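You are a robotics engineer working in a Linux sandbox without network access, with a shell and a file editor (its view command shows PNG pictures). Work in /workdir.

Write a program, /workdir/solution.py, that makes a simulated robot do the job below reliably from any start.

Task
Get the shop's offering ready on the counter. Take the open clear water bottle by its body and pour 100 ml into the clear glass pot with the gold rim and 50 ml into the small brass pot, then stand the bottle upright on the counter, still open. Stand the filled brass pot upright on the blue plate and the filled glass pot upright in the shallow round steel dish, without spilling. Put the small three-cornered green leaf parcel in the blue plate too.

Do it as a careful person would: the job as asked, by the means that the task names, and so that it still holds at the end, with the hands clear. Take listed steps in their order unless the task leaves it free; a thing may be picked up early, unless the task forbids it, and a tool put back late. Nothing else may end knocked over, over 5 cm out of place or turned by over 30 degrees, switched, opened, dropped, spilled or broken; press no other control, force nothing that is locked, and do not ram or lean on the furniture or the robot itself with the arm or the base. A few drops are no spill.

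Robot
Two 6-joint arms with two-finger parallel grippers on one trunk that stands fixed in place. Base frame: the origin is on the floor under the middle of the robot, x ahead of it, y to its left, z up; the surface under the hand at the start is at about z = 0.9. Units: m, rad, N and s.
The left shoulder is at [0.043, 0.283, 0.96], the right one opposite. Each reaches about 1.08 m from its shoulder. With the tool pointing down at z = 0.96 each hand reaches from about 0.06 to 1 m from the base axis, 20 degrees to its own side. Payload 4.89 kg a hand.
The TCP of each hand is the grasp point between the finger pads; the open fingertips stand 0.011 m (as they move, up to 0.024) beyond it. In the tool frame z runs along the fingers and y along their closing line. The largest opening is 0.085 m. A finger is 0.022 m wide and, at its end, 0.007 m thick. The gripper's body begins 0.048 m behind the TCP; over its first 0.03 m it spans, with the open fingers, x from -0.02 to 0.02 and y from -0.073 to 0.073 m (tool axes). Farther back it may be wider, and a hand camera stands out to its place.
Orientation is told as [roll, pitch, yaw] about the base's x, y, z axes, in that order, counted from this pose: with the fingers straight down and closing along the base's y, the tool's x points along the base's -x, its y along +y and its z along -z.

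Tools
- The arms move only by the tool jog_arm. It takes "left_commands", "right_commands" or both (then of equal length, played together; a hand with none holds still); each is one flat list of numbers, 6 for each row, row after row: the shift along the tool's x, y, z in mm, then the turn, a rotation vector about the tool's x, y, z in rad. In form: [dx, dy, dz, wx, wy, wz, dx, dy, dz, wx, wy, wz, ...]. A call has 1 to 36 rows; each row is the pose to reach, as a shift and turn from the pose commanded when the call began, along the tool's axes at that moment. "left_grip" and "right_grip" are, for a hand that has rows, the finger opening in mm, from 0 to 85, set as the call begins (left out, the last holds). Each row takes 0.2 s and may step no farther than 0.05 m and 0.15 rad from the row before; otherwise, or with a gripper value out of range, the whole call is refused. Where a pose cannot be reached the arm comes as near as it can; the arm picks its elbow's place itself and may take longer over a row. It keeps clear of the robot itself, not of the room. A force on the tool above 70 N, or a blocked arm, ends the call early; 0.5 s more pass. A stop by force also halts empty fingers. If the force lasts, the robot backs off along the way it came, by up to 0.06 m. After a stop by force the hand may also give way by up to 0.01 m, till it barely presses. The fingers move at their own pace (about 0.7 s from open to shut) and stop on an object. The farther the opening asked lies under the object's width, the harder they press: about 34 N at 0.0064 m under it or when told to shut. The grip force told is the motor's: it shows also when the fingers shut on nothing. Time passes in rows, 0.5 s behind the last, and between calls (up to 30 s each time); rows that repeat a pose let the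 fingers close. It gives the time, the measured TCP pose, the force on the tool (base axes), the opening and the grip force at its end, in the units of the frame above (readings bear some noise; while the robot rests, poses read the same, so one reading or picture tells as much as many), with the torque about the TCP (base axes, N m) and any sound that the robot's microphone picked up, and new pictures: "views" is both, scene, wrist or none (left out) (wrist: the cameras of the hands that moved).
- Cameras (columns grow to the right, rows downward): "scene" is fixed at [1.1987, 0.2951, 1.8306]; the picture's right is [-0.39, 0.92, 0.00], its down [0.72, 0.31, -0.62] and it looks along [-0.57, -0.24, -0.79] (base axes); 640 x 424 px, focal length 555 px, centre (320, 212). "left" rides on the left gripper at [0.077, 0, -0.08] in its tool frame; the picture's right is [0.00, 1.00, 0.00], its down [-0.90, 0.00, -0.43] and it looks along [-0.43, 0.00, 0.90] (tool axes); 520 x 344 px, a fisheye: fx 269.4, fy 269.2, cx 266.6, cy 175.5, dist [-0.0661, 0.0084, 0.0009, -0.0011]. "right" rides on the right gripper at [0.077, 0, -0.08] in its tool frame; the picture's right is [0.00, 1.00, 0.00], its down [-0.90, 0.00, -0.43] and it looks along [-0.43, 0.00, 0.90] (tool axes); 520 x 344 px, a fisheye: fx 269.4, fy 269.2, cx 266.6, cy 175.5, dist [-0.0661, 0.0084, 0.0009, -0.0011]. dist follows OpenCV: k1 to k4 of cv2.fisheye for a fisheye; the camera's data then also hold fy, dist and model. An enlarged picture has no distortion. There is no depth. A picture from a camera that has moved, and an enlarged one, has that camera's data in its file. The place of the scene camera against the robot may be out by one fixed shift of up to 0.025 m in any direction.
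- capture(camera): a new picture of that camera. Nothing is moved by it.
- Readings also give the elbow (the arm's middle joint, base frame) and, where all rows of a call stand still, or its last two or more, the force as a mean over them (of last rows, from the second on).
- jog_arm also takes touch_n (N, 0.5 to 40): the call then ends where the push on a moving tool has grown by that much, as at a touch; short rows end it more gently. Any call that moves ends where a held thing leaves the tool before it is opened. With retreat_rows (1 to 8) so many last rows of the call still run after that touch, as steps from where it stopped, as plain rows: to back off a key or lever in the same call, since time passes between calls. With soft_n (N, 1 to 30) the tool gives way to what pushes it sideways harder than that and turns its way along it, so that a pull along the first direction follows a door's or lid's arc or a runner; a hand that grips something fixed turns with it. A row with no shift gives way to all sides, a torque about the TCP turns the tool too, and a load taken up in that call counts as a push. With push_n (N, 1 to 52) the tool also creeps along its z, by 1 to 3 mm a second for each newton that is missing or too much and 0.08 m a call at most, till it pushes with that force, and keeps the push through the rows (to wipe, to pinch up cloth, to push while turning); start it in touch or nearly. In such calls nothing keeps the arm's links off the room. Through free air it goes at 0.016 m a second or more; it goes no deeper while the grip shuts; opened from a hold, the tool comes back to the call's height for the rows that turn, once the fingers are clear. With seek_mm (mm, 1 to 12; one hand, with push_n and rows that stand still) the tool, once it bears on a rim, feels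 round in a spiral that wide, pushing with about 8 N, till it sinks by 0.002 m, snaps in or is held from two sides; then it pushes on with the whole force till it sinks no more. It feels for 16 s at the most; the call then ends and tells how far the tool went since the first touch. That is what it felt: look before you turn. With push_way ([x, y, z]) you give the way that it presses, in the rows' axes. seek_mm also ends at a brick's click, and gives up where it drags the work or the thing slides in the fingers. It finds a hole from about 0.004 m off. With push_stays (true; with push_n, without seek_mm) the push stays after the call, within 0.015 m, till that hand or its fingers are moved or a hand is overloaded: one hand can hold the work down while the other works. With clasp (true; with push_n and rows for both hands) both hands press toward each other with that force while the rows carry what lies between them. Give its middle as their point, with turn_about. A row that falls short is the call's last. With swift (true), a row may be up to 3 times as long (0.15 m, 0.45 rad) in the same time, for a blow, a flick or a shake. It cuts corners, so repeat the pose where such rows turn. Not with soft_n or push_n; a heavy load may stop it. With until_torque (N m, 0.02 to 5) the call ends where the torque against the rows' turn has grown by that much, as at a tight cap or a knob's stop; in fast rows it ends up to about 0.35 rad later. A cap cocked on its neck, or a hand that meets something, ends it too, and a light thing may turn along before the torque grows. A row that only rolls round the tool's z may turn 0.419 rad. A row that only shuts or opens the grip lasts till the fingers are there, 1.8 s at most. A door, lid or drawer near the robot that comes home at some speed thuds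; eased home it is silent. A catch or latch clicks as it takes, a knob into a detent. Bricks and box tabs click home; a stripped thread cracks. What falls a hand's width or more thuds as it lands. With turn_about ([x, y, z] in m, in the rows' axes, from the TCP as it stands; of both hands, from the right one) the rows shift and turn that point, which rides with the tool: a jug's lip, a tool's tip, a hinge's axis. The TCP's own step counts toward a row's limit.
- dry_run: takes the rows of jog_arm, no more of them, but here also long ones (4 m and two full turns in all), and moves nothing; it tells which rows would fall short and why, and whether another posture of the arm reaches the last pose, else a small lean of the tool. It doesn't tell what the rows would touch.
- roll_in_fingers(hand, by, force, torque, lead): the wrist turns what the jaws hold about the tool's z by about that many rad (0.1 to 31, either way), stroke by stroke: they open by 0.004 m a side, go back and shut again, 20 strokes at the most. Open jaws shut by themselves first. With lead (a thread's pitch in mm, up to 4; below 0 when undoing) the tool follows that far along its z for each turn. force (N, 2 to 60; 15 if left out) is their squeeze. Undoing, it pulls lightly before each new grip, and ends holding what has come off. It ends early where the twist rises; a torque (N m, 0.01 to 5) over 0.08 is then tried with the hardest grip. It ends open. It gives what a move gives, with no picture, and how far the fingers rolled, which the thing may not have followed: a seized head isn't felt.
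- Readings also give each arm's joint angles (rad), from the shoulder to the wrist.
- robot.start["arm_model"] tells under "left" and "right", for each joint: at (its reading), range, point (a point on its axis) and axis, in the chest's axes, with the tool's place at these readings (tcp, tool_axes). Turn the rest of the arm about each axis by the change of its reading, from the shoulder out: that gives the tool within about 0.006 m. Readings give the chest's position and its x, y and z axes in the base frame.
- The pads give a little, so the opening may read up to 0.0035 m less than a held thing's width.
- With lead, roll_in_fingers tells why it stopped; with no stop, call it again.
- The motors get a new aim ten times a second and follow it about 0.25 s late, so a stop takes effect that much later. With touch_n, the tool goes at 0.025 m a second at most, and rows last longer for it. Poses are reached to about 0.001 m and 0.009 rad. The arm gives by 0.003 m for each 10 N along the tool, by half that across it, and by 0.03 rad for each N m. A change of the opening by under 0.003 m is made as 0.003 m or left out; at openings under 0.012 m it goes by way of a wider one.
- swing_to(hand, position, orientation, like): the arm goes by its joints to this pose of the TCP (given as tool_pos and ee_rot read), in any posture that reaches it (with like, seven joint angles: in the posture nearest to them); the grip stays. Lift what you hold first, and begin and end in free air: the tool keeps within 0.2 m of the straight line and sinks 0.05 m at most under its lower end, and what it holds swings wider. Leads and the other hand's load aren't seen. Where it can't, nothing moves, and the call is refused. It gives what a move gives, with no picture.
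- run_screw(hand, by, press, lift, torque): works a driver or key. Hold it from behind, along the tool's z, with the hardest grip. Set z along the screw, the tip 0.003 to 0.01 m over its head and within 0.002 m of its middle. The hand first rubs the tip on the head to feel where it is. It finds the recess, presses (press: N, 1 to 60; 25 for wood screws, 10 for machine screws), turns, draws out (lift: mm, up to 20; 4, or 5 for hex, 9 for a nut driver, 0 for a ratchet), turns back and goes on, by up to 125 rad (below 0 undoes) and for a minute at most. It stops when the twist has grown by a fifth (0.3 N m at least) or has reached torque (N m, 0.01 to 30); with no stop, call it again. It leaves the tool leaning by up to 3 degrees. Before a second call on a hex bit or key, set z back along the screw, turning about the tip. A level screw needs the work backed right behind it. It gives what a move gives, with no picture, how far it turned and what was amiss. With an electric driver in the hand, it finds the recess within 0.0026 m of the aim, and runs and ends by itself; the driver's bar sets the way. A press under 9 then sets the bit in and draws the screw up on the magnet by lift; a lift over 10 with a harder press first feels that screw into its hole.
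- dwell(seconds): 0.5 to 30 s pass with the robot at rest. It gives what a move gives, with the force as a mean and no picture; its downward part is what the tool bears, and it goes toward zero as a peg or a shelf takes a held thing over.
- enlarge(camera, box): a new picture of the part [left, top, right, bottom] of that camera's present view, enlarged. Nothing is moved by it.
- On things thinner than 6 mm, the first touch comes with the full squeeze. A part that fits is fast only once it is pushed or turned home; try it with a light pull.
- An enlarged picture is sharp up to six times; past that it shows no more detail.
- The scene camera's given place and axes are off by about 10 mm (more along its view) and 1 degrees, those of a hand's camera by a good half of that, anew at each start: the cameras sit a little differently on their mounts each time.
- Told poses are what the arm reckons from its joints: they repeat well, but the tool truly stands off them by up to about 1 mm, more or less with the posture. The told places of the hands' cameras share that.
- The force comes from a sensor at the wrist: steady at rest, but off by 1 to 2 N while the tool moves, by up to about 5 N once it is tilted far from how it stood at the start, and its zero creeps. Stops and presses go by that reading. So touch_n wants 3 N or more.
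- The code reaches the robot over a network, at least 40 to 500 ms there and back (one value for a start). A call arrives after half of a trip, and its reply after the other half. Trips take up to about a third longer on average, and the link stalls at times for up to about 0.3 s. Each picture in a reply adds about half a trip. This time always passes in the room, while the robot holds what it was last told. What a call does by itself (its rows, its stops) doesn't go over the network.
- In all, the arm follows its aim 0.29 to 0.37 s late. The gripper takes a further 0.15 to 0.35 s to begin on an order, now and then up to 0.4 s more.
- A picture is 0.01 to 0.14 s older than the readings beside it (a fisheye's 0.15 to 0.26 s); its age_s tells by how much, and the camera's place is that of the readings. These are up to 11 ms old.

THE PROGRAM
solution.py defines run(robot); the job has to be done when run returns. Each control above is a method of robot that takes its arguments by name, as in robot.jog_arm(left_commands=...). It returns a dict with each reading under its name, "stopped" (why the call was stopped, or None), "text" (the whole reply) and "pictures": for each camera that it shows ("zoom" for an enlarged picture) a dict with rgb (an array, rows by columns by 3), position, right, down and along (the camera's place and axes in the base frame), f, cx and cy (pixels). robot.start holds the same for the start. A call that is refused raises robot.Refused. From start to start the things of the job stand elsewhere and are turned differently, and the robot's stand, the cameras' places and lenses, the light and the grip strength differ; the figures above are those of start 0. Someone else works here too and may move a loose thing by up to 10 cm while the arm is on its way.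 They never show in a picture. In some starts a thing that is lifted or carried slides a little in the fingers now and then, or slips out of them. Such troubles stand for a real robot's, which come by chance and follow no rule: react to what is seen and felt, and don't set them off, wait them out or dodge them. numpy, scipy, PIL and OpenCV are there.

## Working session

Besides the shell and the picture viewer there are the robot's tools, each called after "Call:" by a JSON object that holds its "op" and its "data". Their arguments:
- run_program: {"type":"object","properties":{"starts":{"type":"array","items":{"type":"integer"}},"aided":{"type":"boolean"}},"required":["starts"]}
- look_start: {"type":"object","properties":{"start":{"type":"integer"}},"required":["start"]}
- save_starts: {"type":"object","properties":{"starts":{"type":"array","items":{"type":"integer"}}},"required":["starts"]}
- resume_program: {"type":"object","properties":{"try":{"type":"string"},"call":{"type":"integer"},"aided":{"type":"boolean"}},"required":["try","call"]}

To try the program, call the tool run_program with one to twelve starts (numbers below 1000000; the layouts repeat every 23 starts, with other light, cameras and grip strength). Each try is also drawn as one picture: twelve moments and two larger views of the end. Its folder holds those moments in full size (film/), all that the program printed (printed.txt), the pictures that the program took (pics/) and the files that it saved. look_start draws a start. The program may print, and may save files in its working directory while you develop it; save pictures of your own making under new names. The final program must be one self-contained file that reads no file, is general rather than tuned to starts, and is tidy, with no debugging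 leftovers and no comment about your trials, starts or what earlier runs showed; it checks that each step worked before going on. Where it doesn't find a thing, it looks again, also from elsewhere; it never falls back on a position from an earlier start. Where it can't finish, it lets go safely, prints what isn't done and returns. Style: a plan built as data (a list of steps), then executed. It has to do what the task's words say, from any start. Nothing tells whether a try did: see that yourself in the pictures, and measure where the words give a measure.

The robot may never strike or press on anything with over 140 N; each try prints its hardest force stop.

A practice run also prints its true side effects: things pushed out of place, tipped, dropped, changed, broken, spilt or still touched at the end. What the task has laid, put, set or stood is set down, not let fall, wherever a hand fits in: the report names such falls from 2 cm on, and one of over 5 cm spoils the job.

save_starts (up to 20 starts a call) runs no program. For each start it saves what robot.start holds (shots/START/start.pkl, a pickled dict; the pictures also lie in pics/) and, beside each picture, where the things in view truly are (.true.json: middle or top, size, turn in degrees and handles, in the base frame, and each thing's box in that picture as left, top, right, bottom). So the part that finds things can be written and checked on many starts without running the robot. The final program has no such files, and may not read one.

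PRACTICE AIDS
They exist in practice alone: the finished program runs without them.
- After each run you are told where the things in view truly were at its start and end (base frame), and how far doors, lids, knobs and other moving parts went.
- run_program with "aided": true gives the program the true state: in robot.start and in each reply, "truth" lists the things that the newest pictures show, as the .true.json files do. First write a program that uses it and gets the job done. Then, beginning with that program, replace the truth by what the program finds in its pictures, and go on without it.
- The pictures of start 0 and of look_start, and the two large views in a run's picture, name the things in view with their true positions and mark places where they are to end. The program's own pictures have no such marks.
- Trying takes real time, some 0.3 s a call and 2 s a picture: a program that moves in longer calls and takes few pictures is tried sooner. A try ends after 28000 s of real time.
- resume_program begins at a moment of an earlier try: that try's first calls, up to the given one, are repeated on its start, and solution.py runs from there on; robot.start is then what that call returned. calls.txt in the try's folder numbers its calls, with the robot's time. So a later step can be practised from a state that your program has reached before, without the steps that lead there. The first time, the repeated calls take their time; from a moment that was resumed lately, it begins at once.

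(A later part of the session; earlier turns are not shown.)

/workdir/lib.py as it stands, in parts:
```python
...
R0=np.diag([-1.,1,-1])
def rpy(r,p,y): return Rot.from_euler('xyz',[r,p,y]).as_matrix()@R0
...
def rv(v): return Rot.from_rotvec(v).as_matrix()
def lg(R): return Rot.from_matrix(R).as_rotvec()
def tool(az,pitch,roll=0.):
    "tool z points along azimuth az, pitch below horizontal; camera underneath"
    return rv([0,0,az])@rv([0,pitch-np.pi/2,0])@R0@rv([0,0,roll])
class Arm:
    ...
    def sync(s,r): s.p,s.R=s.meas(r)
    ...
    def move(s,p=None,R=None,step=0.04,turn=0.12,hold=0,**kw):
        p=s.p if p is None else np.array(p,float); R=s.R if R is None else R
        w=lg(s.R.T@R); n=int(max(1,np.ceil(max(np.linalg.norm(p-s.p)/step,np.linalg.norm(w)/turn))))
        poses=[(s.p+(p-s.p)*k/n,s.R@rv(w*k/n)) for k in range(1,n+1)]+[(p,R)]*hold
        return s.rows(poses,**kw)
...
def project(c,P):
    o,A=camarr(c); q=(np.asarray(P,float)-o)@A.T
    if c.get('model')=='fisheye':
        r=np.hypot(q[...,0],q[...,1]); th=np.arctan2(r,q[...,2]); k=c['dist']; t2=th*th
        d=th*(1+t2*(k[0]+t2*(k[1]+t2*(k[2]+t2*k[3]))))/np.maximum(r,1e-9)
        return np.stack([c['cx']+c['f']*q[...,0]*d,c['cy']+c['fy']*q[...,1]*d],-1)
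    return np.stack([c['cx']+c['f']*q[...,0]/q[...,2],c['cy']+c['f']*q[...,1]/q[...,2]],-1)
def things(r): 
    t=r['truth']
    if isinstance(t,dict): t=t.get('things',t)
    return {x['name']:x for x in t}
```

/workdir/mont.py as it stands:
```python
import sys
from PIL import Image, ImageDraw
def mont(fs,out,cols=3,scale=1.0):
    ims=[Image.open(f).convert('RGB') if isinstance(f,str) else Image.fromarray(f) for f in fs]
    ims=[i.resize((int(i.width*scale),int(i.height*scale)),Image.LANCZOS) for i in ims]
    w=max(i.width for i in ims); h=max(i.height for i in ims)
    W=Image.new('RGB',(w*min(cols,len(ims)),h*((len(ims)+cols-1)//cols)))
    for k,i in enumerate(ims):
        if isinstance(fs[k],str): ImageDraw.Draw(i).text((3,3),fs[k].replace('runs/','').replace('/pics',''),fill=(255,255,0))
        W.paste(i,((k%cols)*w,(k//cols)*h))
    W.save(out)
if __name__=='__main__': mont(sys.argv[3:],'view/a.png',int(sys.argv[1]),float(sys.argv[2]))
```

View /workdir/view/b.png

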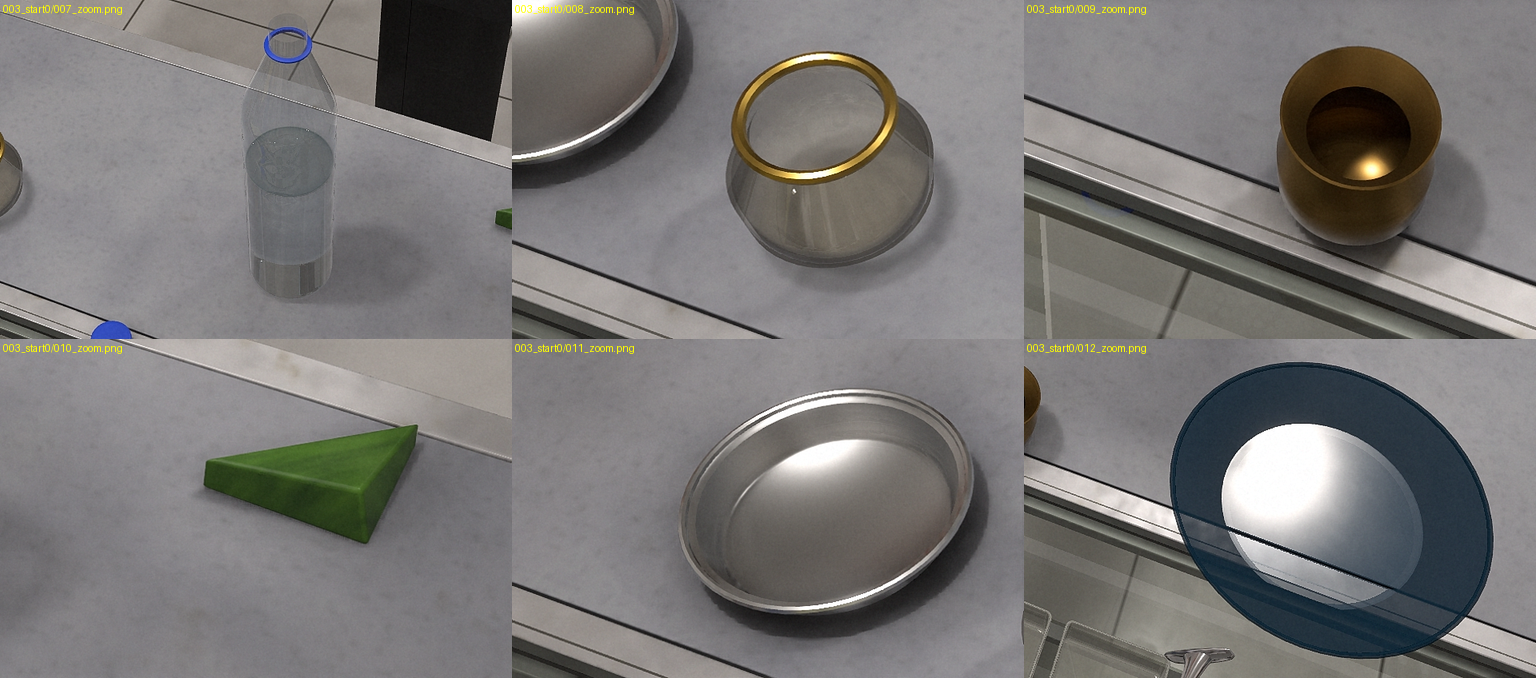

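View /workdir/view/a.png

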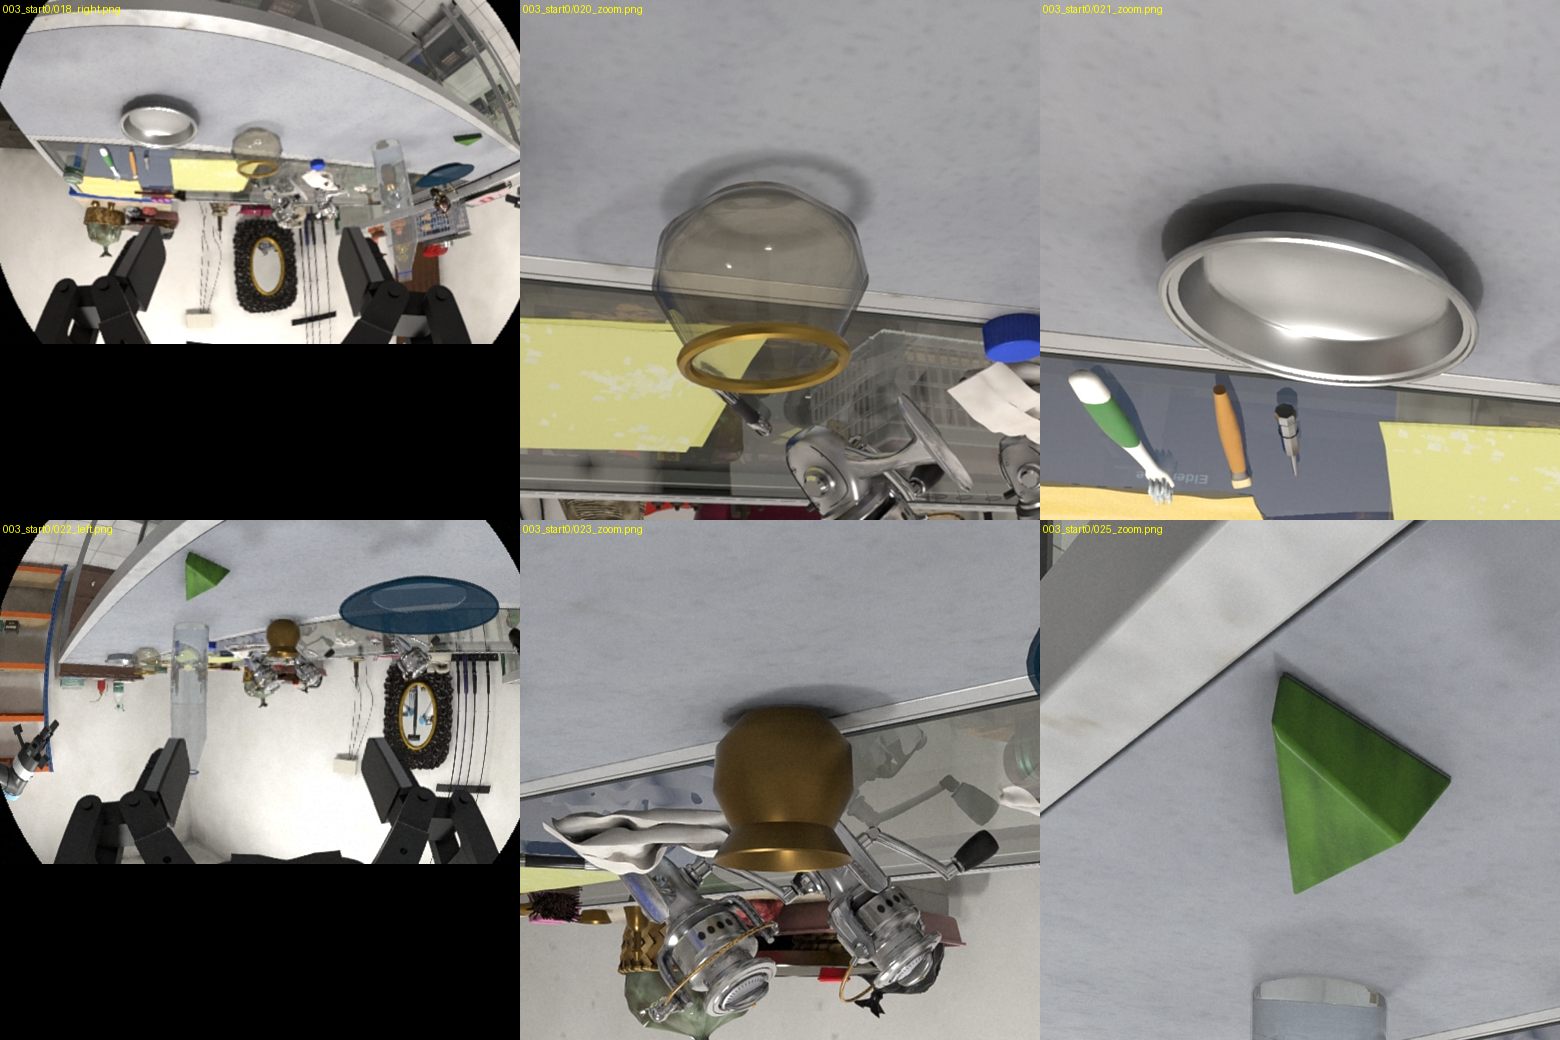

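```bash
cd /workdir; cat >> lib.py <<'EOF'
Z=np.array([0,0,1.])
def ik(side,p,R):
    M=np.diag([1.,-1 if side=='left' else 1,1]); p=M@p; R=M@R@M
    zt=R[:,2]; wc=p-0.242*zt-np.array([0.06,-0.42,0.96]); rho=np.hypot(*wc[:2])
    q1=np.arctan2(wc[1],wc[0])-np.arcsin(min(1,0.134/rho))
    e=np.array([np.cos(q1),np.sin(q1),0]); n=np.cross(Z,e)
    q5=np.arccos(np.clip(zt@n,-1,1)); t=np.arctan2(-zt@e,-zt[2]); u=np.cos(t)*e-np.sin(t)*Z
    w1=wc-0.1*u; a,h=w1@e,w1[2]; c=(a*a+h*h-0.425**2-0.392**2)/(2*0.425*0.392)
    if abs(c)>1: return None
    q3=np.arccos(c); q2=np.arctan2(a,h)-np.arctan2(0.392*np.sin(q3),0.425+0.392*c)
    q6=np.arctan2(R[:,0]@np.cross(zt,-u),R[:,0]@-u)
    return np.array([q1,q2,q3,q2+q3-t,q5,q6])
def hdir(a): return np.array([np.cos(a),np.sin(a),0.])
def lookat(p,target,side=None):
    "tool pose that puts the wrist camera at p looking at target"
    d=np.array(target)-p; az=np.arctan2(d[1],d[0]); el=np.arctan2(-d[2],np.hypot(*d[:2]))
    R=tool(az,el+0.445); return np.array(p)-R@np.array([0.077,0,-0.08]),R
def zoom(robot,cam,c,P,half):
    u,v=project(c,P); W,H=(640,424) if cam=='scene' else (520,344); hw=half*(1.5 if cam=='scene' else 1)
    return robot.enlarge(camera=cam,box=[int(max(0,u-hw)),int(max(0,v-half)),int(min(W,u+hw)),int(min(H,v+half))])
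EOF
python3 -c "
from lib import *
print(ik('right',np.array([0.4144, -0.3284, 1.1139]),rpy(0.078, -0.801, 0.306)), [-0.644, -0.918, 2.442, 1.993, 0.892, -0.815])
print(ik('left',np.array([0.4702, 0.38, 1.0597]),rpy(-0.01, -1.121, -0.689)), [-0.925, -0.602, 2.522, 1.805, 0.454, -1.693])
"
cat > exp2.py <<'EOF'
def run(robot):
    T=things(robot.start)
    L,A=Arm(robot,'left'),Arm(robot,'right')
    def weigh(tag,sec=6):
        r=robot.dwell(seconds=sec); b=things(r).get('water bottle',{})
        print(tag,r['time'],r['right_mean force'],r['right_moment'],'L',r['left_mean force'],r['right_grip_width'],r['right_grip_force'],b.get('centre'),b.get('tilt'),[l for l in r['text'].split('\n') if 'sound' in l or 'hear' in l]); return r
    b=np.array(T['water bottle']['centre']); g=np.array(T['glass pot']['centre']); br=np.array(T['brass pot']['centre'])
    az=0.3; pit=np.radians(22); R=tool(az,pit); H=0.115
    base=np.array([b[0],b[1],0.9]); pg=base+Z*H-0.004*hdir(az)
    pre=pg-0.09*hdir(az)
    flat=list(A.R.T@(pre+Z*0.1-A.p)*1000)+list(lg(A.R.T@R))
    d=robot.dry_run(right_commands=flat); print({k:v for k,v in d.items()})
    A.move(pre+Z*0.1,R); r=A.move(pre,views='wrist'); print(r['right_joint angles'],ik('right',pre,R))
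    A.move(pg,step=0.015,views='wrist'); weigh('empty')
    r=A.move(pg,grip=0,hold=5,views='wrist'); weigh('shut',2)
    # bottle frame in tool frame
    Rb0=rv([0,0,az]); rel_R=Rb0.T@R; rel_p=Rb0.T@(pg-base)
    def pose(lip,psi,th):
        Rb=rv([0,0,psi])@rv([0,th,0]); o=lip-Rb@np.array([0.013,0,0.283]); return o+Rb@rel_p,Rb@rel_R
    A.move(pg+Z*0.03,step=0.01,views='both')
    for i in range(3): weigh('lifted')
    psi=-0.6
    def lipat(th): return np.array([g[0],g[1],max(0.985,0.915+0.283*np.cos(th)+0.021*np.sin(th))])-0.008*hdir(psi)
    # carry
    th=np.radians(40); p,Rr=pose(lipat(th)+Z*0.08,psi,th); A.move(A.p+Z*0.06); A.move(p,Rr,step=0.02,turn=0.06,views='scene'); weigh('40')
    pc,Rc=lookat(np.array([g[0]+0.0,g[1]+0.33,1.28]),[g[0],g[1],0.98]); 
    L.move(pc,Rc); cL=robot.capture(camera='left')['pictures']['left']; cS=robot.start['pictures']['scene']
    f0=None
    for deg in [55,60,64,67,70]+list(np.arange(71,90,1.0)):
        th=np.radians(deg); p,Rr=pose(lipat(th),psi,th); r=A.move(p,Rr,step=0.01,turn=0.03)
        r=weigh(f'{deg} a',3); r=weigh(f'{deg} b',3); f=r['right_mean force'][2]
        if deg==60: f0=f
        if deg in(60,70) or deg>70 and deg%2==0:
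            zoom(robot,'scene',cS,[g[0],g[1],0.98],60); zoom(robot,'left',cL,[g[0],g[1],0.98],50)
        if f0 is not None and f-f0>1.0: break
    robot.capture(camera='right');robot.capture(camera='scene')
    for deg in [70,67,64,60,55]:
        th=np.radians(deg); p,Rr=pose(lipat(th),psi,th); r=A.move(p,Rr,step=0.01,turn=0.03); weigh(f'{deg} back')
    zoom(robot,'scene',cS,[g[0],g[1],0.95],40); zoom(robot,'left',cL,[g[0],g[1],0.95],40)
    th=np.radians(40); p,Rr=pose(lipat(th)+Z*0.08,psi,th); A.move(p,Rr,step=0.02,turn=0.06); weigh('40')
    L.move(np.array([0.4,0.35,1.3]),R0)
    A.move(pg+Z*0.09,R,step=0.02,turn=0.06); A.move(pg+Z*0.03,views='both')
    for i in range(3): weigh('lifted')
    r=A.move(pg-Z*0.01,step=0.005,touch_n=4); print(r['text'])
    A.move(grip=85,hold=5); weigh('empty'); A.move(pre,step=0.02)
EOF
cat lib.py exp2.py > solution.py
```

```text
[-0.64295927 -0.9177407   2.44217431  1.99582585  0.89277058 -0.81302653] [-0.644, -0.918, 2.442, 1.993, 0.892, -0.815]
[-0.92474975 -0.60279326  2.52262723  1.80837895  0.45278855 -1.68979231] [-0.925, -0.602, 2.522, 1.805, 0.454, -1.693]
```

Call:
{"op": "run_program", "data": {"starts": [0], "aided": true}}

```text
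start 0: the program ran to its end; ended at 375 s after 133 calls; force stops 0; side effects: none; picture: runs/004_start0/film.png
truly, at the start (base frame, m): water bottle middle [0.647, 0.05, 1.041], turned -74.0 degrees; glass pot middle [0.683, -0.223, 0.934], turned 20.0 degrees; brass pot middle [0.74, 0.186, 0.93], turned 148.0 degrees; counter top top [0.823, 0.05, 0.9], turned -90.0 degrees; blue plate middle [0.714, 0.422, 0.913], turned -95.0 degrees; parts dish middle [0.668, -0.387, 0.911], turned -117.0 degrees; leaf parcel middle [0.533, 0.241, 0.91], turned 128.0 degrees
truly, at the end (base frame, m): water bottle middle [0.648, 0.051, 1.041], turned -74.0 degrees; glass pot middle [0.683, -0.223, 0.934], turned 20.0 degrees; brass pot middle [0.74, 0.186, 0.93], turned 148.0 degrees; counter top top [0.823, 0.05, 0.9], turned -90.0 degrees; blue plate middle [0.714, 0.422, 0.913], turned -95.0 degrees; parts dish middle [0.668, -0.387, 0.911], turned -117.0 degrees; leaf parcel middle [0.533, 0.241, 0.91], turned 128.0 degrees; bottle cap middle [0.77, -0.05, 0.908], turned -90.0 degrees; crumpled tissue middle [0.865, 0.027, 0.912], its own corners [[0.886, 0.098, 0.911], [0.931, 0.079, 0.914], [0.839, -0.039, 0.9], [0.819, -0.044, 0.91]], 20% lying open; large silver reel bail middle [0.948, -0.04, 0.996], turned to -0.0 degrees (shut 0.0, open 118.0); medium silver reel middle [0.93, 0.101, 0.943], turned -129.0 degrees; medium silver reel rotor middle [0.961, 0.091, 0.953], turned to -0.0 degrees (shut 0.0, open 360.0); pen middle [0.91, -0.16, 0.904], turned -145.0 degrees; large silver reel middle [0.937, -0.05, 0.951], turned -115.0 degrees; medium silver reel spool middle [0.966, 0.104, 0.97], turned -129.0 degrees; large silver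 reel drag knob middle [0.977, -0.016, 1.005], turned -115.0 degrees
truly, parts that move: large silver reel bail turns from 0 (shut) to 118 (open) degrees: -0 at the start, -0 to -0 on the way, -0 at the end; medium silver reel rotor turns from 0 (shut) to 360 (open) degrees: -0 at the start, -0 to -0 on the way, -0 at the end; large silver reel rotor turns from 0 (shut) to 360 (open) degrees: 0 at the start, 0 to 0 on the way, 0 at the end
0.37, -0.12, -3.64] [0.0, -0.01, 0.0] L [-1.09, -0.07, -0.54] 0.0645 32.9 [0.559, -0.138, 0.993] 88 []
88.0 b 274.8 [0.34, -0.1, -3.47] [0.04, 0.01, 0.0] L [-1.12, -0.1, -0.55] 0.0645 33.0 [0.559, -0.138, 0.993] 88 []
70 back 286.9 [0.18, 0.79, -3.93] [-0.18, -0.1, 0.01] L [-1.12, -0.09, -0.56] 0.0645 32.6 [0.563, -0.141, 0.995] 70 []
67 back 295.1 [0.35, 0.45, -3.94] [-0.15, -0.07, -0.01] L [-1.13, -0.08, -0.56] 0.0645 33.0 [0.564, -0.142, 1.002] 67 []
64 back 303.2 [0.34, 0.42, -3.9] [-0.11, -0.05, 0.0] L [-1.13, -0.11, -0.6] 0.0645 33.2 [0.566, -0.143, 1.007] 64 []
60 back 311.7 [0.08, 0.73, -3.89] [-0.15, -0.11, -0.02] L [-1.13, -0.05, -0.58] 0.0645 32.3 [0.569, -0.146, 1.015] 60 []
55 back 320.1 [0.21, 0.74, -4.38] [-0.21, -0.09, -0.01] L [-1.12, -0.05, -0.58] 0.0645 32.8 [0.575, -0.149, 1.023] 55 []
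40 329.7 [0.46, 1.31, -4.75] [-0.29, -0.02, -0.1] L [-1.11, -0.01, -0.61] 0.0645 32.3 [0.593, -0.161, 1.125] 40 []
lifted 346.8 [-1.51, 1.02, -5.56] [-0.01, -0.2, -0.15] L [-0.31, -0.06, -0.12] 0.0645 33.3 [0.647, 0.05, 1.071] 0 []
lifted 353.5 [-1.52, 0.97, -5.56] [-0.01, -0.2, -0.14] L [-0.32, -0.08, -0.14] 0.0645 33.1 [0.647, 0.05, 1.071] 0 []
lifted 360.3 [-1.52, 1.02, -5.58] [-0.03, -0.18, -0.17] L [-0.29, -0.05, -0.12] 0.0645 33.5 [0.647, 0.05, 1.071] 0 []
STOP stopped in row 9 (right hand): the force on the tool changed by as much as was asked; the commanded pose now lies on the row's line, as far along as the tool got
time: 362.9
left_tool_pos: [0.3998, 0.3503, 1.3002]
left_ee_rot: [-0.002, 0.002, -0.005]
left_force: [-0.1, -0.1, -0.4]
left_moment: [0.03, -0.03, 0.0]
left_grip_width: 0.0853
left_grip_force: 0.0
left_joint angles: [-0.195, -0.309, 0.0, 1.41, 1.1, 1.569, -0.201]
left_elbow: [-0.066, 0.3881, 1.3651]
right_tool_pos: [0.6433, 0.0494, 1.0149]
right_ee_rot: [0.002, -1.185, 0.297]
right_force: [-1.4, 0.9, -3.8]
right_moment: [0.01, -0.11, -0.13]
right_grip_width: 0.0645
right_grip_force: 32.7
right_joint angles: [0.583, 0.592, 0.0, 1.845, 3.608, 1.834, 0.11]
right_elbow: [0.2541, -0.2841, 1.3131]
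right joints allow a turn about the tool's z of: [2.793, -3.142]
chest position: [0.0002, -0.0, 0.96]
chest axes: [[1.0, 0.0, -0.0001], [0.0, 1.0, 0.0], [0.0001, 0.0, 1.0]]
stopped in row 9 (right hand): the force on the tool changed by as much as was asked; the commanded pose now lies on the row's line, as far along as the tool got
empty 372.4 [-1.61, 0.82, -1.66] [0.0, -0.15, -0.15] L [-0.25, -0.03, -0.12] 0.0853 0.0 [0.648, 0.051, 1.041] 0 []
```

```bash
cd /workdir; ls runs; cut -c1-260 runs/004_start0/printed.txt | head -75; ls runs/004_start0/pics/*.png | xargs -n1 basename | tr '\n' ' '
```

```text
003_start0
004_start0
{'stopped': None, 'text': 'every row is in reach', 'every row is in reach': '', 'truth': [{'name': 'water bottle', 'centre': [0.647, 0.05, 1.041], 'size': [0.068, 0.068, 0.283], 'yaw': -74.0, 'tilt': 0, 'foot_top_z': [0.9, 1.183]}, {'name': 'glass pot', 'centr
[0.637, 0.471, 0.0, 2.079, 3.718, 1.881, 0.131] [0.63691103 0.47033566 2.07850582 3.71514985 1.8823126  0.13046632]
empty 14.3 [-1.24, 0.4, -2.31] [0.04, -0.24, -0.08] L [-0.12, -0.09, -0.07] 0.0853 0.0 [0.647, 0.05, 1.041] 0 []
shut 20.1 [-1.72, 0.23, -2.14] [0.04, -0.23, -0.09] L [-0.15, -0.08, -0.04] 0.0645 33.7 [0.647, 0.05, 1.042] 0 []
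lifted 29.0 [-1.29, 0.5, -7.5] [0.03, -0.23, -0.14] L [-0.17, -0.04, 0.01] 0.0645 33.0 [0.648, 0.05, 1.071] 0 []
lifted 35.8 [-1.23, 0.57, -7.5] [0.04, -0.23, -0.12] L [-0.17, -0.04, -0.02] 0.0645 32.6 [0.648, 0.05, 1.071] 0 []
lifted 42.6 [-1.23, 0.56, -7.46] [0.04, -0.25, -0.13] L [-0.17, -0.01, -0.02] 0.0645 33.2 [0.648, 0.05, 1.071] 0 []
40 55.7 [0.14, 1.21, -5.93] [-0.28, -0.07, -0.07] L [-0.25, -0.03, 0.01] 0.0645 32.5 [0.593, -0.162, 1.125] 40 []
55 a 67.1 [0.54, 0.31, -4.85] [-0.12, -0.01, 0.0] L [-1.02, -0.04, -0.65] 0.0645 33.3 [0.575, -0.149, 1.024] 55 []
55 b 70.9 [0.56, 0.33, -4.86] [-0.14, -0.01, -0.01] L [-1.06, -0.01, -0.61] 0.0645 33.0 [0.575, -0.149, 1.024] 55 []
60 a 76.3 [0.05, 0.41, -4.64] [-0.13, -0.09, -0.01] L [-1.07, -0.01, -0.59] 0.0645 33.1 [0.57, -0.146, 1.015] 60 []
60 b 80.1 [0.06, 0.44, -4.64] [-0.12, -0.12, 0.0] L [-1.04, 0.01, -0.59] 0.0645 32.6 [0.57, -0.146, 1.015] 60 []
64 a 86.3 [0.47, 0.29, -4.91] [-0.11, -0.05, 0.01] L [-1.03, 0.04, -0.59] 0.0645 32.9 [0.567, -0.144, 1.008] 64 []
64 b 90.1 [0.5, 0.27, -4.91] [-0.11, -0.04, 0.0] L [-1.06, 0.03, -0.6] 0.0645 32.9 [0.567, -0.144, 1.008] 64 []
67 a 95.3 [0.39, 0.11, -4.67] [-0.07, -0.06, 0.01] L [-1.04, 0.06, -0.58] 0.0645 32.9 [0.564, -0.142, 1.001] 67 []
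67 b 99.1 [0.36, 0.09, -4.68] [-0.1, -0.08, 0.0] L [-1.08, 0.03, -0.58] 0.0645 32.7 [0.564, -0.142, 1.001] 67 []
70 a 104.4 [0.08, 0.41, -4.64] [-0.1, -0.11, 0.01] L [-1.05, 0.04, -0.61] 0.0645 32.8 [0.563, -0.141, 0.996] 70 []
70 b 108.2 [0.04, 0.44, -4.62] [-0.11, -0.13, 0.02] L [-1.06, 0.02, -0.64] 0.0645 33.5 [0.563, -0.141, 0.996] 70 []
71.0 a 114.0 [0.22, 0.43, -4.65] [-0.11, -0.11, 0.01] L [-1.04, 0.05, -0.65] 0.0645 33.1 [0.562, -0.141, 0.993] 71 []
71.0 b 117.8 [0.19, 0.4, -4.69] [-0.12, -0.08, 0.02] L [-1.01, 0.07, -0.65] 0.0645 32.9 [0.562, -0.141, 0.993] 71 []
72.0 a 122.9 [-0.11, 0.01, -4.79] [-0.04, -0.13, 0.0] L [-1.02, 0.03, -0.65] 0.0645 33.0 [0.562, -0.14, 0.991] 72 []
72.0 b 126.6 [-0.11, 0.0, -4.82] [-0.06, -0.12, 0.0] L [-1.03, 0.04, -0.64] 0.0645 33.3 [0.562, -0.14, 0.991] 72 []
73.0 a 132.5 [0.29, 0.27, -4.85] [-0.1, -0.06, 0.02] L [-1.1, 0.05, -0.66] 0.0645 33.2 [0.561, -0.14, 0.989] 73 []
73.0 b 136.4 [0.33, 0.27, -4.84] [-0.11, -0.07, 0.01] L [-1.13, 0.06, -0.66] 0.0645 33.1 [0.561, -0.14, 0.989] 73 []
74.0 a 141.4 [0.01, -0.01, -4.61] [-0.05, -0.1, 0.01] L [-1.13, 0.08, -0.7] 0.0645 33.2 [0.561, -0.14, 0.987] 74 []
74.0 b 145.2 [-0.01, -0.03, -4.63] [-0.03, -0.11, 0.01] L [-1.13, 0.05, -0.7] 0.0645 33.6 [0.561, -0.14, 0.987] 74 []
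75.0 a 151.2 [0.5, -0.22, -4.56] [-0.02, -0.04, 0.0] L [-1.07, 0.03, -0.68] 0.0645 33.0 [0.561, -0.139, 0.984] 75 []
75.0 b 155.0 [0.5, -0.22, -4.55] [-0.02, -0.03, 0.0] L [-1.11, 0.0, -0.64] 0.0645 33.1 [0.561, -0.139, 0.984] 75 []
76.0 a 159.9 [0.19, 0.21, -4.45] [-0.03, -0.07, 0.0] L [-1.1, 0.0, -0.62] 0.0645 33.1 [0.561, -0.139, 0.982] 76 []
76.0 b 163.7 [0.21, 0.25, -4.43] [-0.07, -0.08, 0.01] L [-1.08, 0.02, -0.6] 0.0645 33.4 [0.561, -0.139, 0.982] 76 []
77.0 a 169.6 [0.32, -0.02, -4.58] [-0.03, -0.05, 0.02] L [-1.07, -0.02, -0.62] 0.0645 33.4 [0.56, -0.139, 0.98] 77 []
77.0 b 173.4 [0.33, -0.06, -4.54] [-0.02, -0.08, 0.02] L [-1.08, -0.05, -0.61] 0.0645 32.3 [0.56, -0.139, 0.98] 77 []
78.0 a 178.3 [0.29, 0.17, -4.4] [-0.07, -0.07, 0.02] L [-1.07, -0.05, -0.58] 0.0645 32.9 [0.56, -0.139, 0.978] 78 []
78.0 b 182.1 [0.29, 0.2, -4.37] [-0.08, -0.05, 0.02] L [-1.09, -0.02, -0.6] 0.0645 33.1 [0.56, -0.139, 0.978] 78 []
79.0 a 188.2 [0.46, 0.09, -4.29] [-0.05, -0.03, 0.02] L [-1.13, -0.01, -0.63] 0.0645 32.7 [0.56, -0.138, 0.975] 79 []
79.0 b 192.0 [0.48, 0.09, -4.33] [-0.07, -0.03, 0.02] L [-1.1, -0.03, -0.63] 0.0645 33.2 [0.56, -0.138, 0.975] 79 []
80.0 a 196.9 [0.49, 0.06, -4.3] [-0.02, -0.02, 0.02] L [-1.11, 0.0, -0.62] 0.0645 32.5 [0.559, -0.139, 0.973] 80 []
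80.0 b 200.7 [0.49, 0.02, -4.26] [0.0, -0.02, 0.01] L [-1.11, -0.03, -0.62] 0.0645 33.1 [0.559, -0.139, 0.973] 80 []
81.0 a 206.6 [0.41, -0.2, -4.71] [0.01, -0.03, 0.0] L [-1.16, -0.02, -0.59] 0.0645 33.0 [0.559, -0.138, 0.975] 81 []
81.0 b 210.4 [0.4, -0.12, -4.72] [0.02, -0.02, 0.0] L [-1.14, -0.01, -0.62] 0.0645 33.4 [0.559, -0.138, 0.975] 81 []
82.0 a 215.3 [0.43, -0.21, -4.66] [0.01, -0.03, 0.02] L [-1.14, -0.01, -0.59] 0.0645 33.1 [0.559, -0.138, 0.978] 82 []
82.0 b 219.1 [0.43, -0.2, -4.67] [0.03, 0.0, 0.02] L [-1.14, 0.01, -0.55] 0.0645 32.8 [0.559, -0.138, 0.978] 82 []
83.0 a 225.1 [0.22, -0.05, -4.81] [0.0, -0.05, 0.0] L [-1.13, -0.05, -0.54] 0.0645 33.3 [0.559, -0.138, 0.981] 83 []
83.0 b 228.9 [0.23, -0.02, -4.81] [-0.03, -0.06, 0.01] L [-1.13, -0.05, -0.51] 0.0645 32.6 [0.559, -0.138, 0.981] 83 []
84.0 a 233.9 [0.44, -0.35, -4.82] [0.04, 0.02, -0.01] L [-1.12, -0.06, -0.55] 0.0645 33.2 [0.559, -0.138, 0.983] 84 []
84.0 b 237.7 [0.45, -0.3, -4.77] [0.07, 0.03, -0.01] L [-1.1, -0.06, -0.56] 0.0645 33.0 [0.559, -0.138, 0.983] 84 []
85.0 a 243.7 [0.47, -0.14, -4.51] [0.03, 0.02, -0.01] L [-1.04, -0.05, -0.55] 0.0645 33.0 [0.559, -0.138, 0.986] 85 []
85.0 b 247.5 [0.46, -0.11, -4.51] [0.05, 0.03, 0.0] L [-1.03, -0.04, -0.56] 0.0645 33.1 [0.559, -0.138, 0.986] 85 []
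86.0 a 252.5 [0.52, -0.13, -4.43] [0.05, 0.03, -0.02] L [-1.07, -0.02, -0.53] 0.0645 32.8 [0.559, -0.138, 0.988] 86 []
86.0 b 256.3 [0.51, -0.11, -4.33] [0.06, 0.03, -0.02] L [-1.05, -0.01, -0.5] 0.0645 33.3 [0.559, -0.138, 0.988] 86 []
87.0 a 262.2 [0.56, 0.0, -4.15] [0.03, 0.05, 0.0] L [-1.07, -0.05, -0.5] 0.0645 32.9 [0.559, -0.138, 0.99] 87 []
87.0 b 265.9 [0.53, -0.01, -4.09] [0.03, 0.04, 0.0] L [-1.09, -0.09, -0.51] 0.0645 32.8 [0.559, -0.138, 0.99] 87 []
88.0 a 271.0 [0.37, -0.12, -3.64] [0.0, -0.01, 0.0] L [-1.09, -0.07, -0.54] 0.0645 32.9 [0.559, -0.138, 0.993] 88 []
88.0 b 274.8 [0.34, -0.1, -3.47] [0.04, 0.01, 0.0] L [-1.12, -0.1, -0.55] 0.0645 33.0 [0.559, -0.138, 0.993] 88 []
70 back 286.9 [0.18, 0.79, -3.93] [-0.18, -0.1, 0.01] L [-1.12, -0.09, -0.56] 0.0645 32.6 [0.563, -0.141, 0.995] 70 []
67 back 295.1 [0.35, 0.45, -3.94] [-0.15, -0.07, -0.01] L [-1.13, -0.08, -0.56] 0.0645 33.0 [0.564, -0.142, 1.002] 67 []
64 back 303.2 [0.34, 0.42, -3.9] [-0.11, -0.05, 0.0] L [-1.13, -0.11, -0.6] 0.0645 33.2 [0.566, -0.143, 1.007] 64 []
60 back 311.7 [0.08, 0.73, -3.89] [-0.15, -0.11, -0.02] L [-1.13, -0.05, -0.58] 0.0645 32.3 [0.569, -0.146, 1.015] 60 []
55 back 320.1 [0.21, 0.74, -4.38] [-0.21, -0.09, -0.01] L [-1.12, -0.05, -0.58] 0.0645 32.8 [0.575, -0.149, 1.023] 55 []
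40 329.7 [0.46, 1.31, -4.75] [-0.29, -0.02, -0.1] L [-1.11, -0.01, -0.61] 0.0645 32.3 [0.593, -0.161, 1.125] 40 []
lifted 346.8 [-1.51, 1.02, -5.56] [-0.01, -0.2, -0.15] L [-0.31, -0.06, -0.12] 0.0645 33.3 [0.647, 0.05, 1.071] 0 []
lifted 353.5 [-1.52, 0.97, -5.56] [-0.01, -0.2, -0.14] L [-0.32, -0.08, -0.14] 0.0645 33.1 [0.647, 0.05, 1.071] 0 []
lifted 360.3 [-1.52, 1.02, -5.58] [-0.03, -0.18, -0.17] L [-0.29, -0.05, -0.12] 0.0645 33.5 [0.647, 0.05, 1.071] 0 []
STOP stopped in row 9 (right hand): the force on the tool changed by as much as was asked; the commanded pose now lies on the row's line, as far along as the tool got
time: 362.9
left_tool_pos: [0.3998, 0.3503, 1.3002]
left_ee_rot: [-0.002, 0.002, -0.005]
left_force: [-0.1, -0.1, -0.4]
left_moment: [0.03, -0.03, 0.0]
left_grip_width: 0.0853
left_grip_force: 0.0
left_joint angles: [-0.195, -0.309, 0.0, 1.41, 1.1, 1.569, -0.201]
left_elbow: [-0.066, 0.3881, 1.3651]
right_tool_pos: [0.6433, 0.0494, 1.0149]
right_ee_rot: [0.002, -1.185, 0.297]
000_left.png 000_right.png 000_scene.png 003_right.png 005_right.png 008_right.png 011_right.png 011_scene.png 019_scene.png 023_left.png 033_zoom.png 034_zoom.png 049_zoom.png 050_zoom.png 059_zoom.png 060_zoom.png 069_zoom.png 070_zoom.png 079_zoom.png 080_zoom.png 089_zoom.png 090_zoom.png 098_zoom.png 099_zoom.png 108_zoom.png 109_zoom.png 117_zoom.png 118_zoom.png 126_zoom.png 128_zoom.png 136_zoom.png 137_zoom.png 138_right.png 139_scene.png 152_zoom.png 153_zoom.png 159_right.png 159_scene.png 
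```

View /workdir/runs/004_start0/film.png

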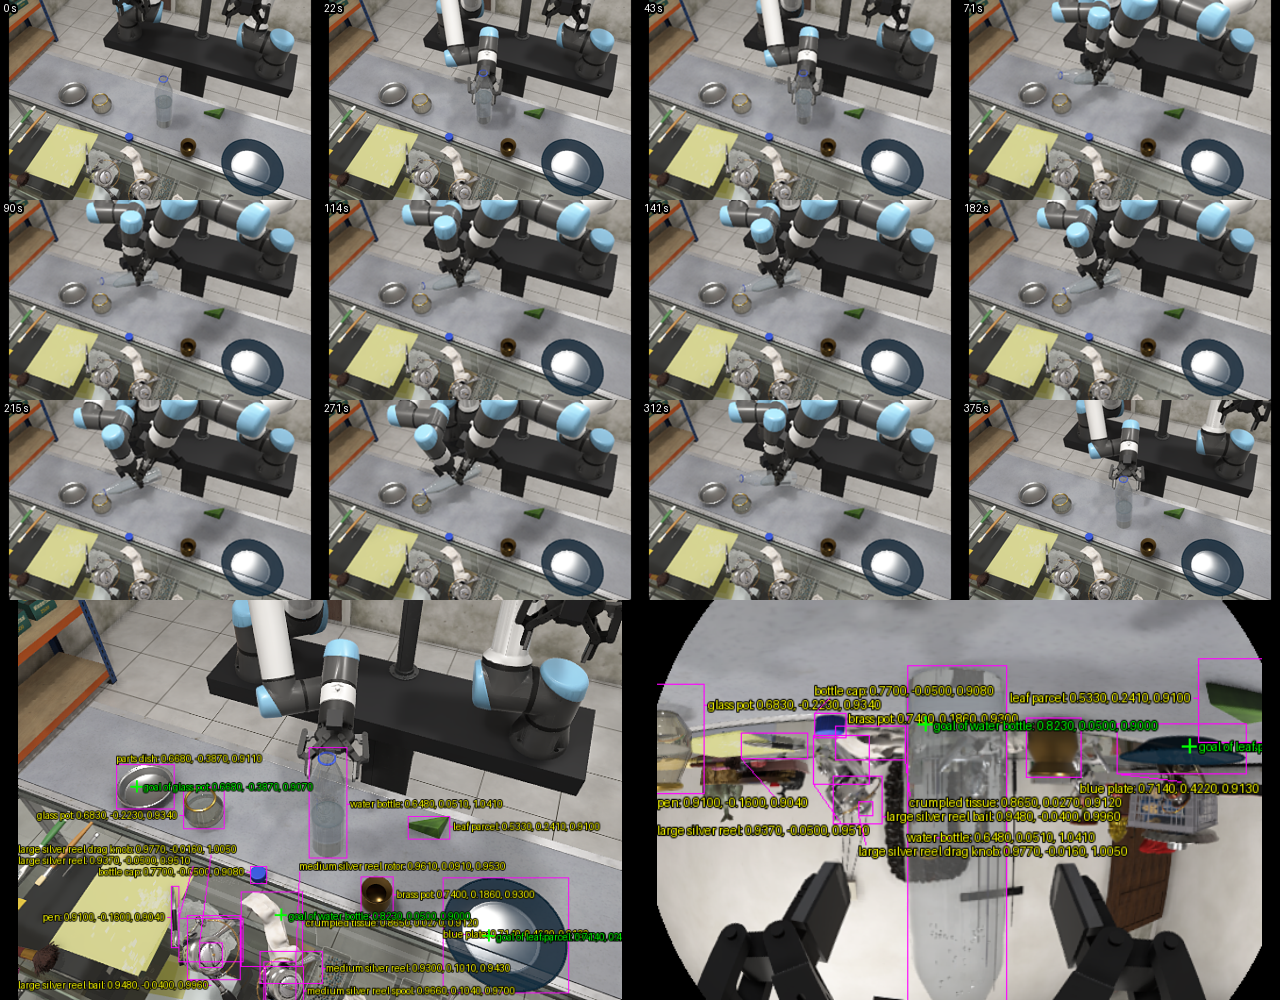

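```bash
cd /workdir; python3 mont.py 4 0.75 runs/004_start0/pics/{099_zoom,109_zoom,118_zoom,128_zoom,137_zoom,153_zoom,136_zoom,152_zoom,011_right,138_right,159_right,005_right}.png
```

```text
(no output)
```

View /workdir/view/a.png

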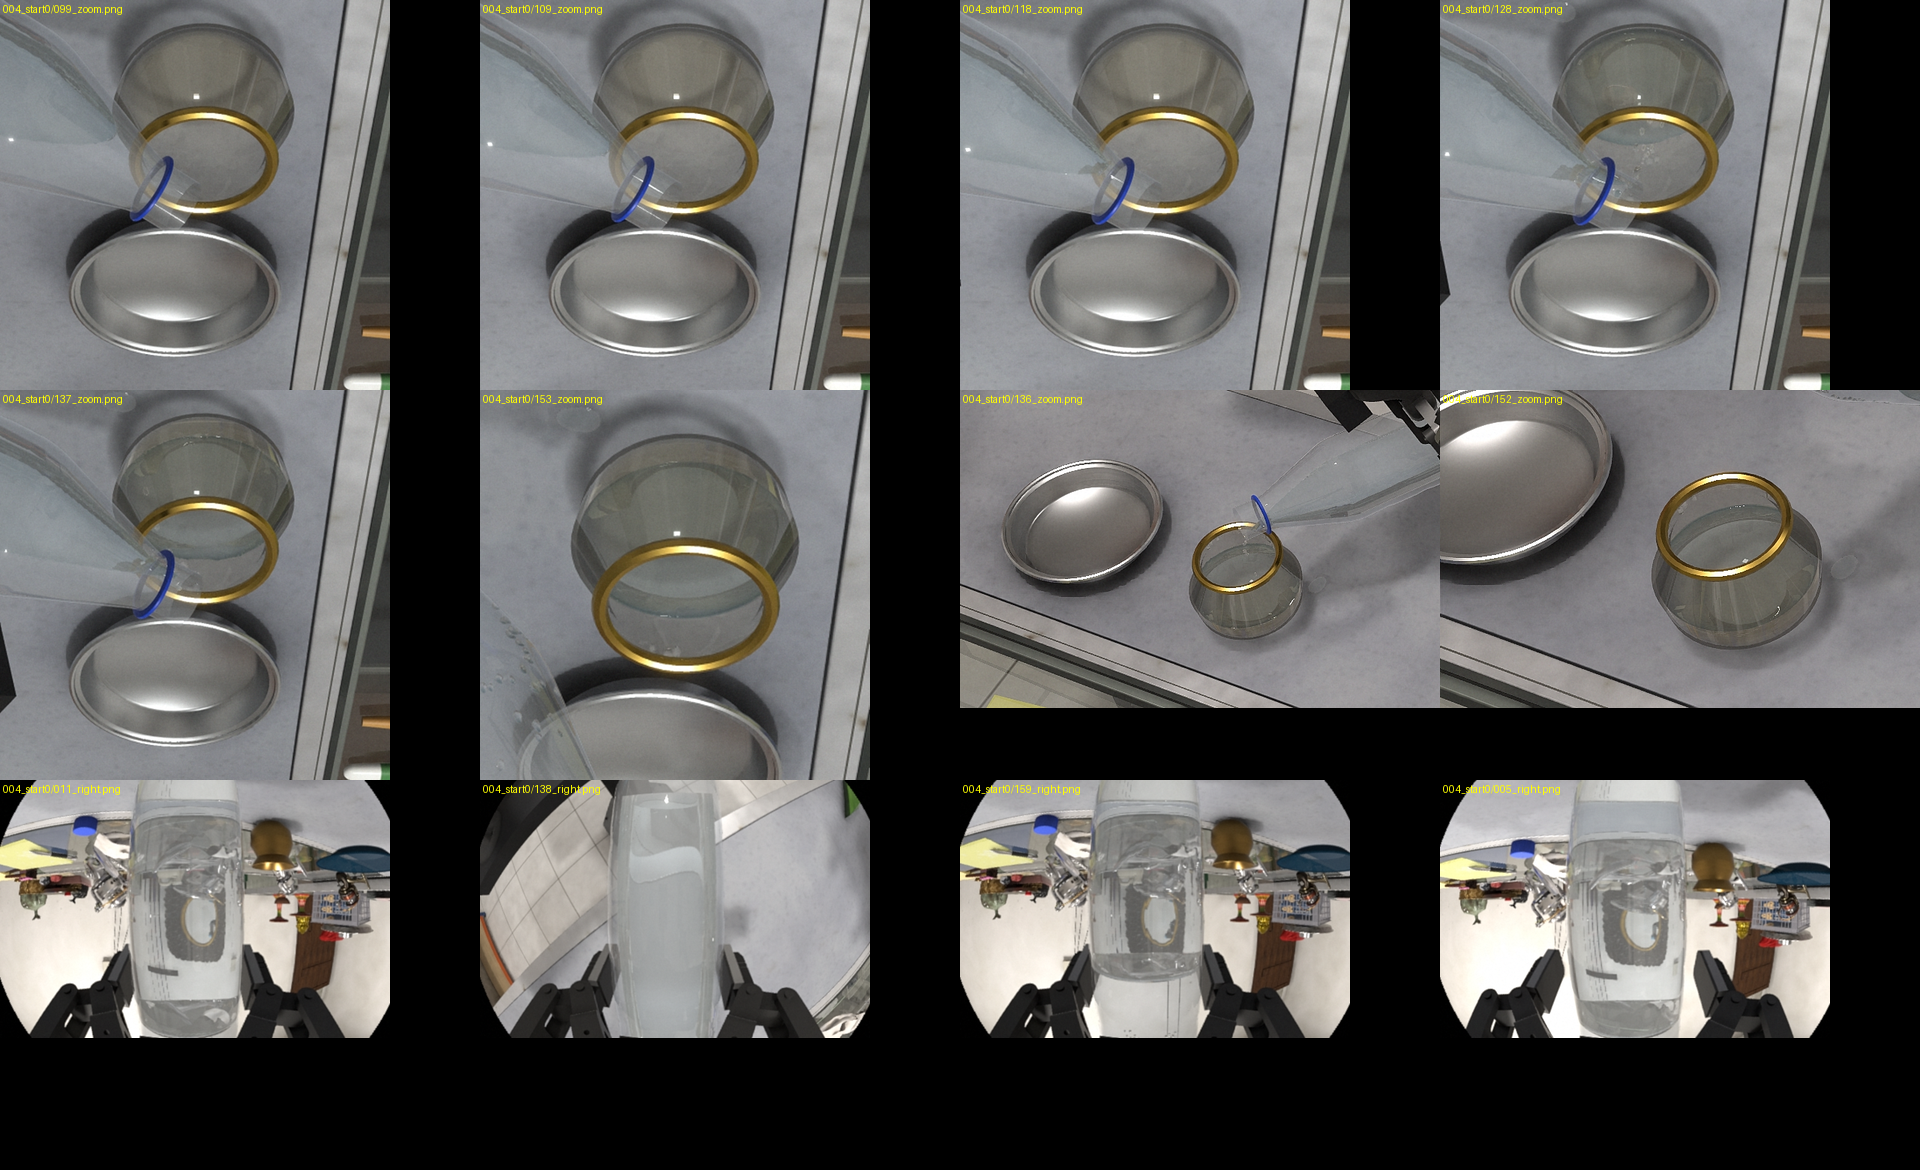

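```bash
cd /workdir; cat > exp3.py <<'EOF'
def run(robot):
    T=things(robot.start)
    L,A=Arm(robot,'left'),Arm(robot,'right')
    def weigh(tag,sec=3):
        r=robot.dwell(seconds=sec); print(tag,r['time'],r['right_mean force']); return r
    A.move([0.5,-0.3,1.2],tool(0,1.2)); p,R=A.p.copy(),A.R.copy()
    for k in range(8):
        A.move(p+Z*0.02); A.move(p); weigh('from above')
    for k in range(6):
        A.move(p-Z*0.02); A.move(p); weigh('from below')
    for k in range(6):
        A.move(p,R@rv([0,0.2,0])); A.move(p,R); weigh('from tilt')
    for k in range(6):
        r=A.move(p+Z*0.0005*(k+1)); weigh('creep up')
    A.move(p,R@rv([0,0.1,0]))
    for k in range(12): weigh('short',0.5)
    for k in range(6):
        r=A.move(hold=0); print('still row',r['time'],r.get('right_mean force'),r['right_force'])
    for k in range(6):
        r=robot.jog_arm(left_commands=[0,0,1,0,0,0]); print('other moves',r['time'],r.get('right_mean force'),r['right_force']); weigh('  after')
    L.sync(r)
    b=np.array(T['water bottle']['centre'])
    for zc,d,zt in ((1.30,0.2,1.08),(1.2,0.2,1.07),(1.12,0.2,1.07),(1.07,0.2,1.07)):
        pc,Rc=lookat(np.array([b[0],b[1],zc])-d*hdir(-0.6),[b[0],b[1],zt]); L.move(pc,Rc)
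        c=robot.capture(camera='left')['pictures']['left']; zoom(robot,'left',c,[b[0],b[1],1.06],70)
    zoom(robot,'left',c,[b[0],b[1],1.14],70);zoom(robot,'left',c,[b[0],b[1],0.95],70)
EOF
cat lib.py exp3.py > solution.py
```

```text
(no output)
```

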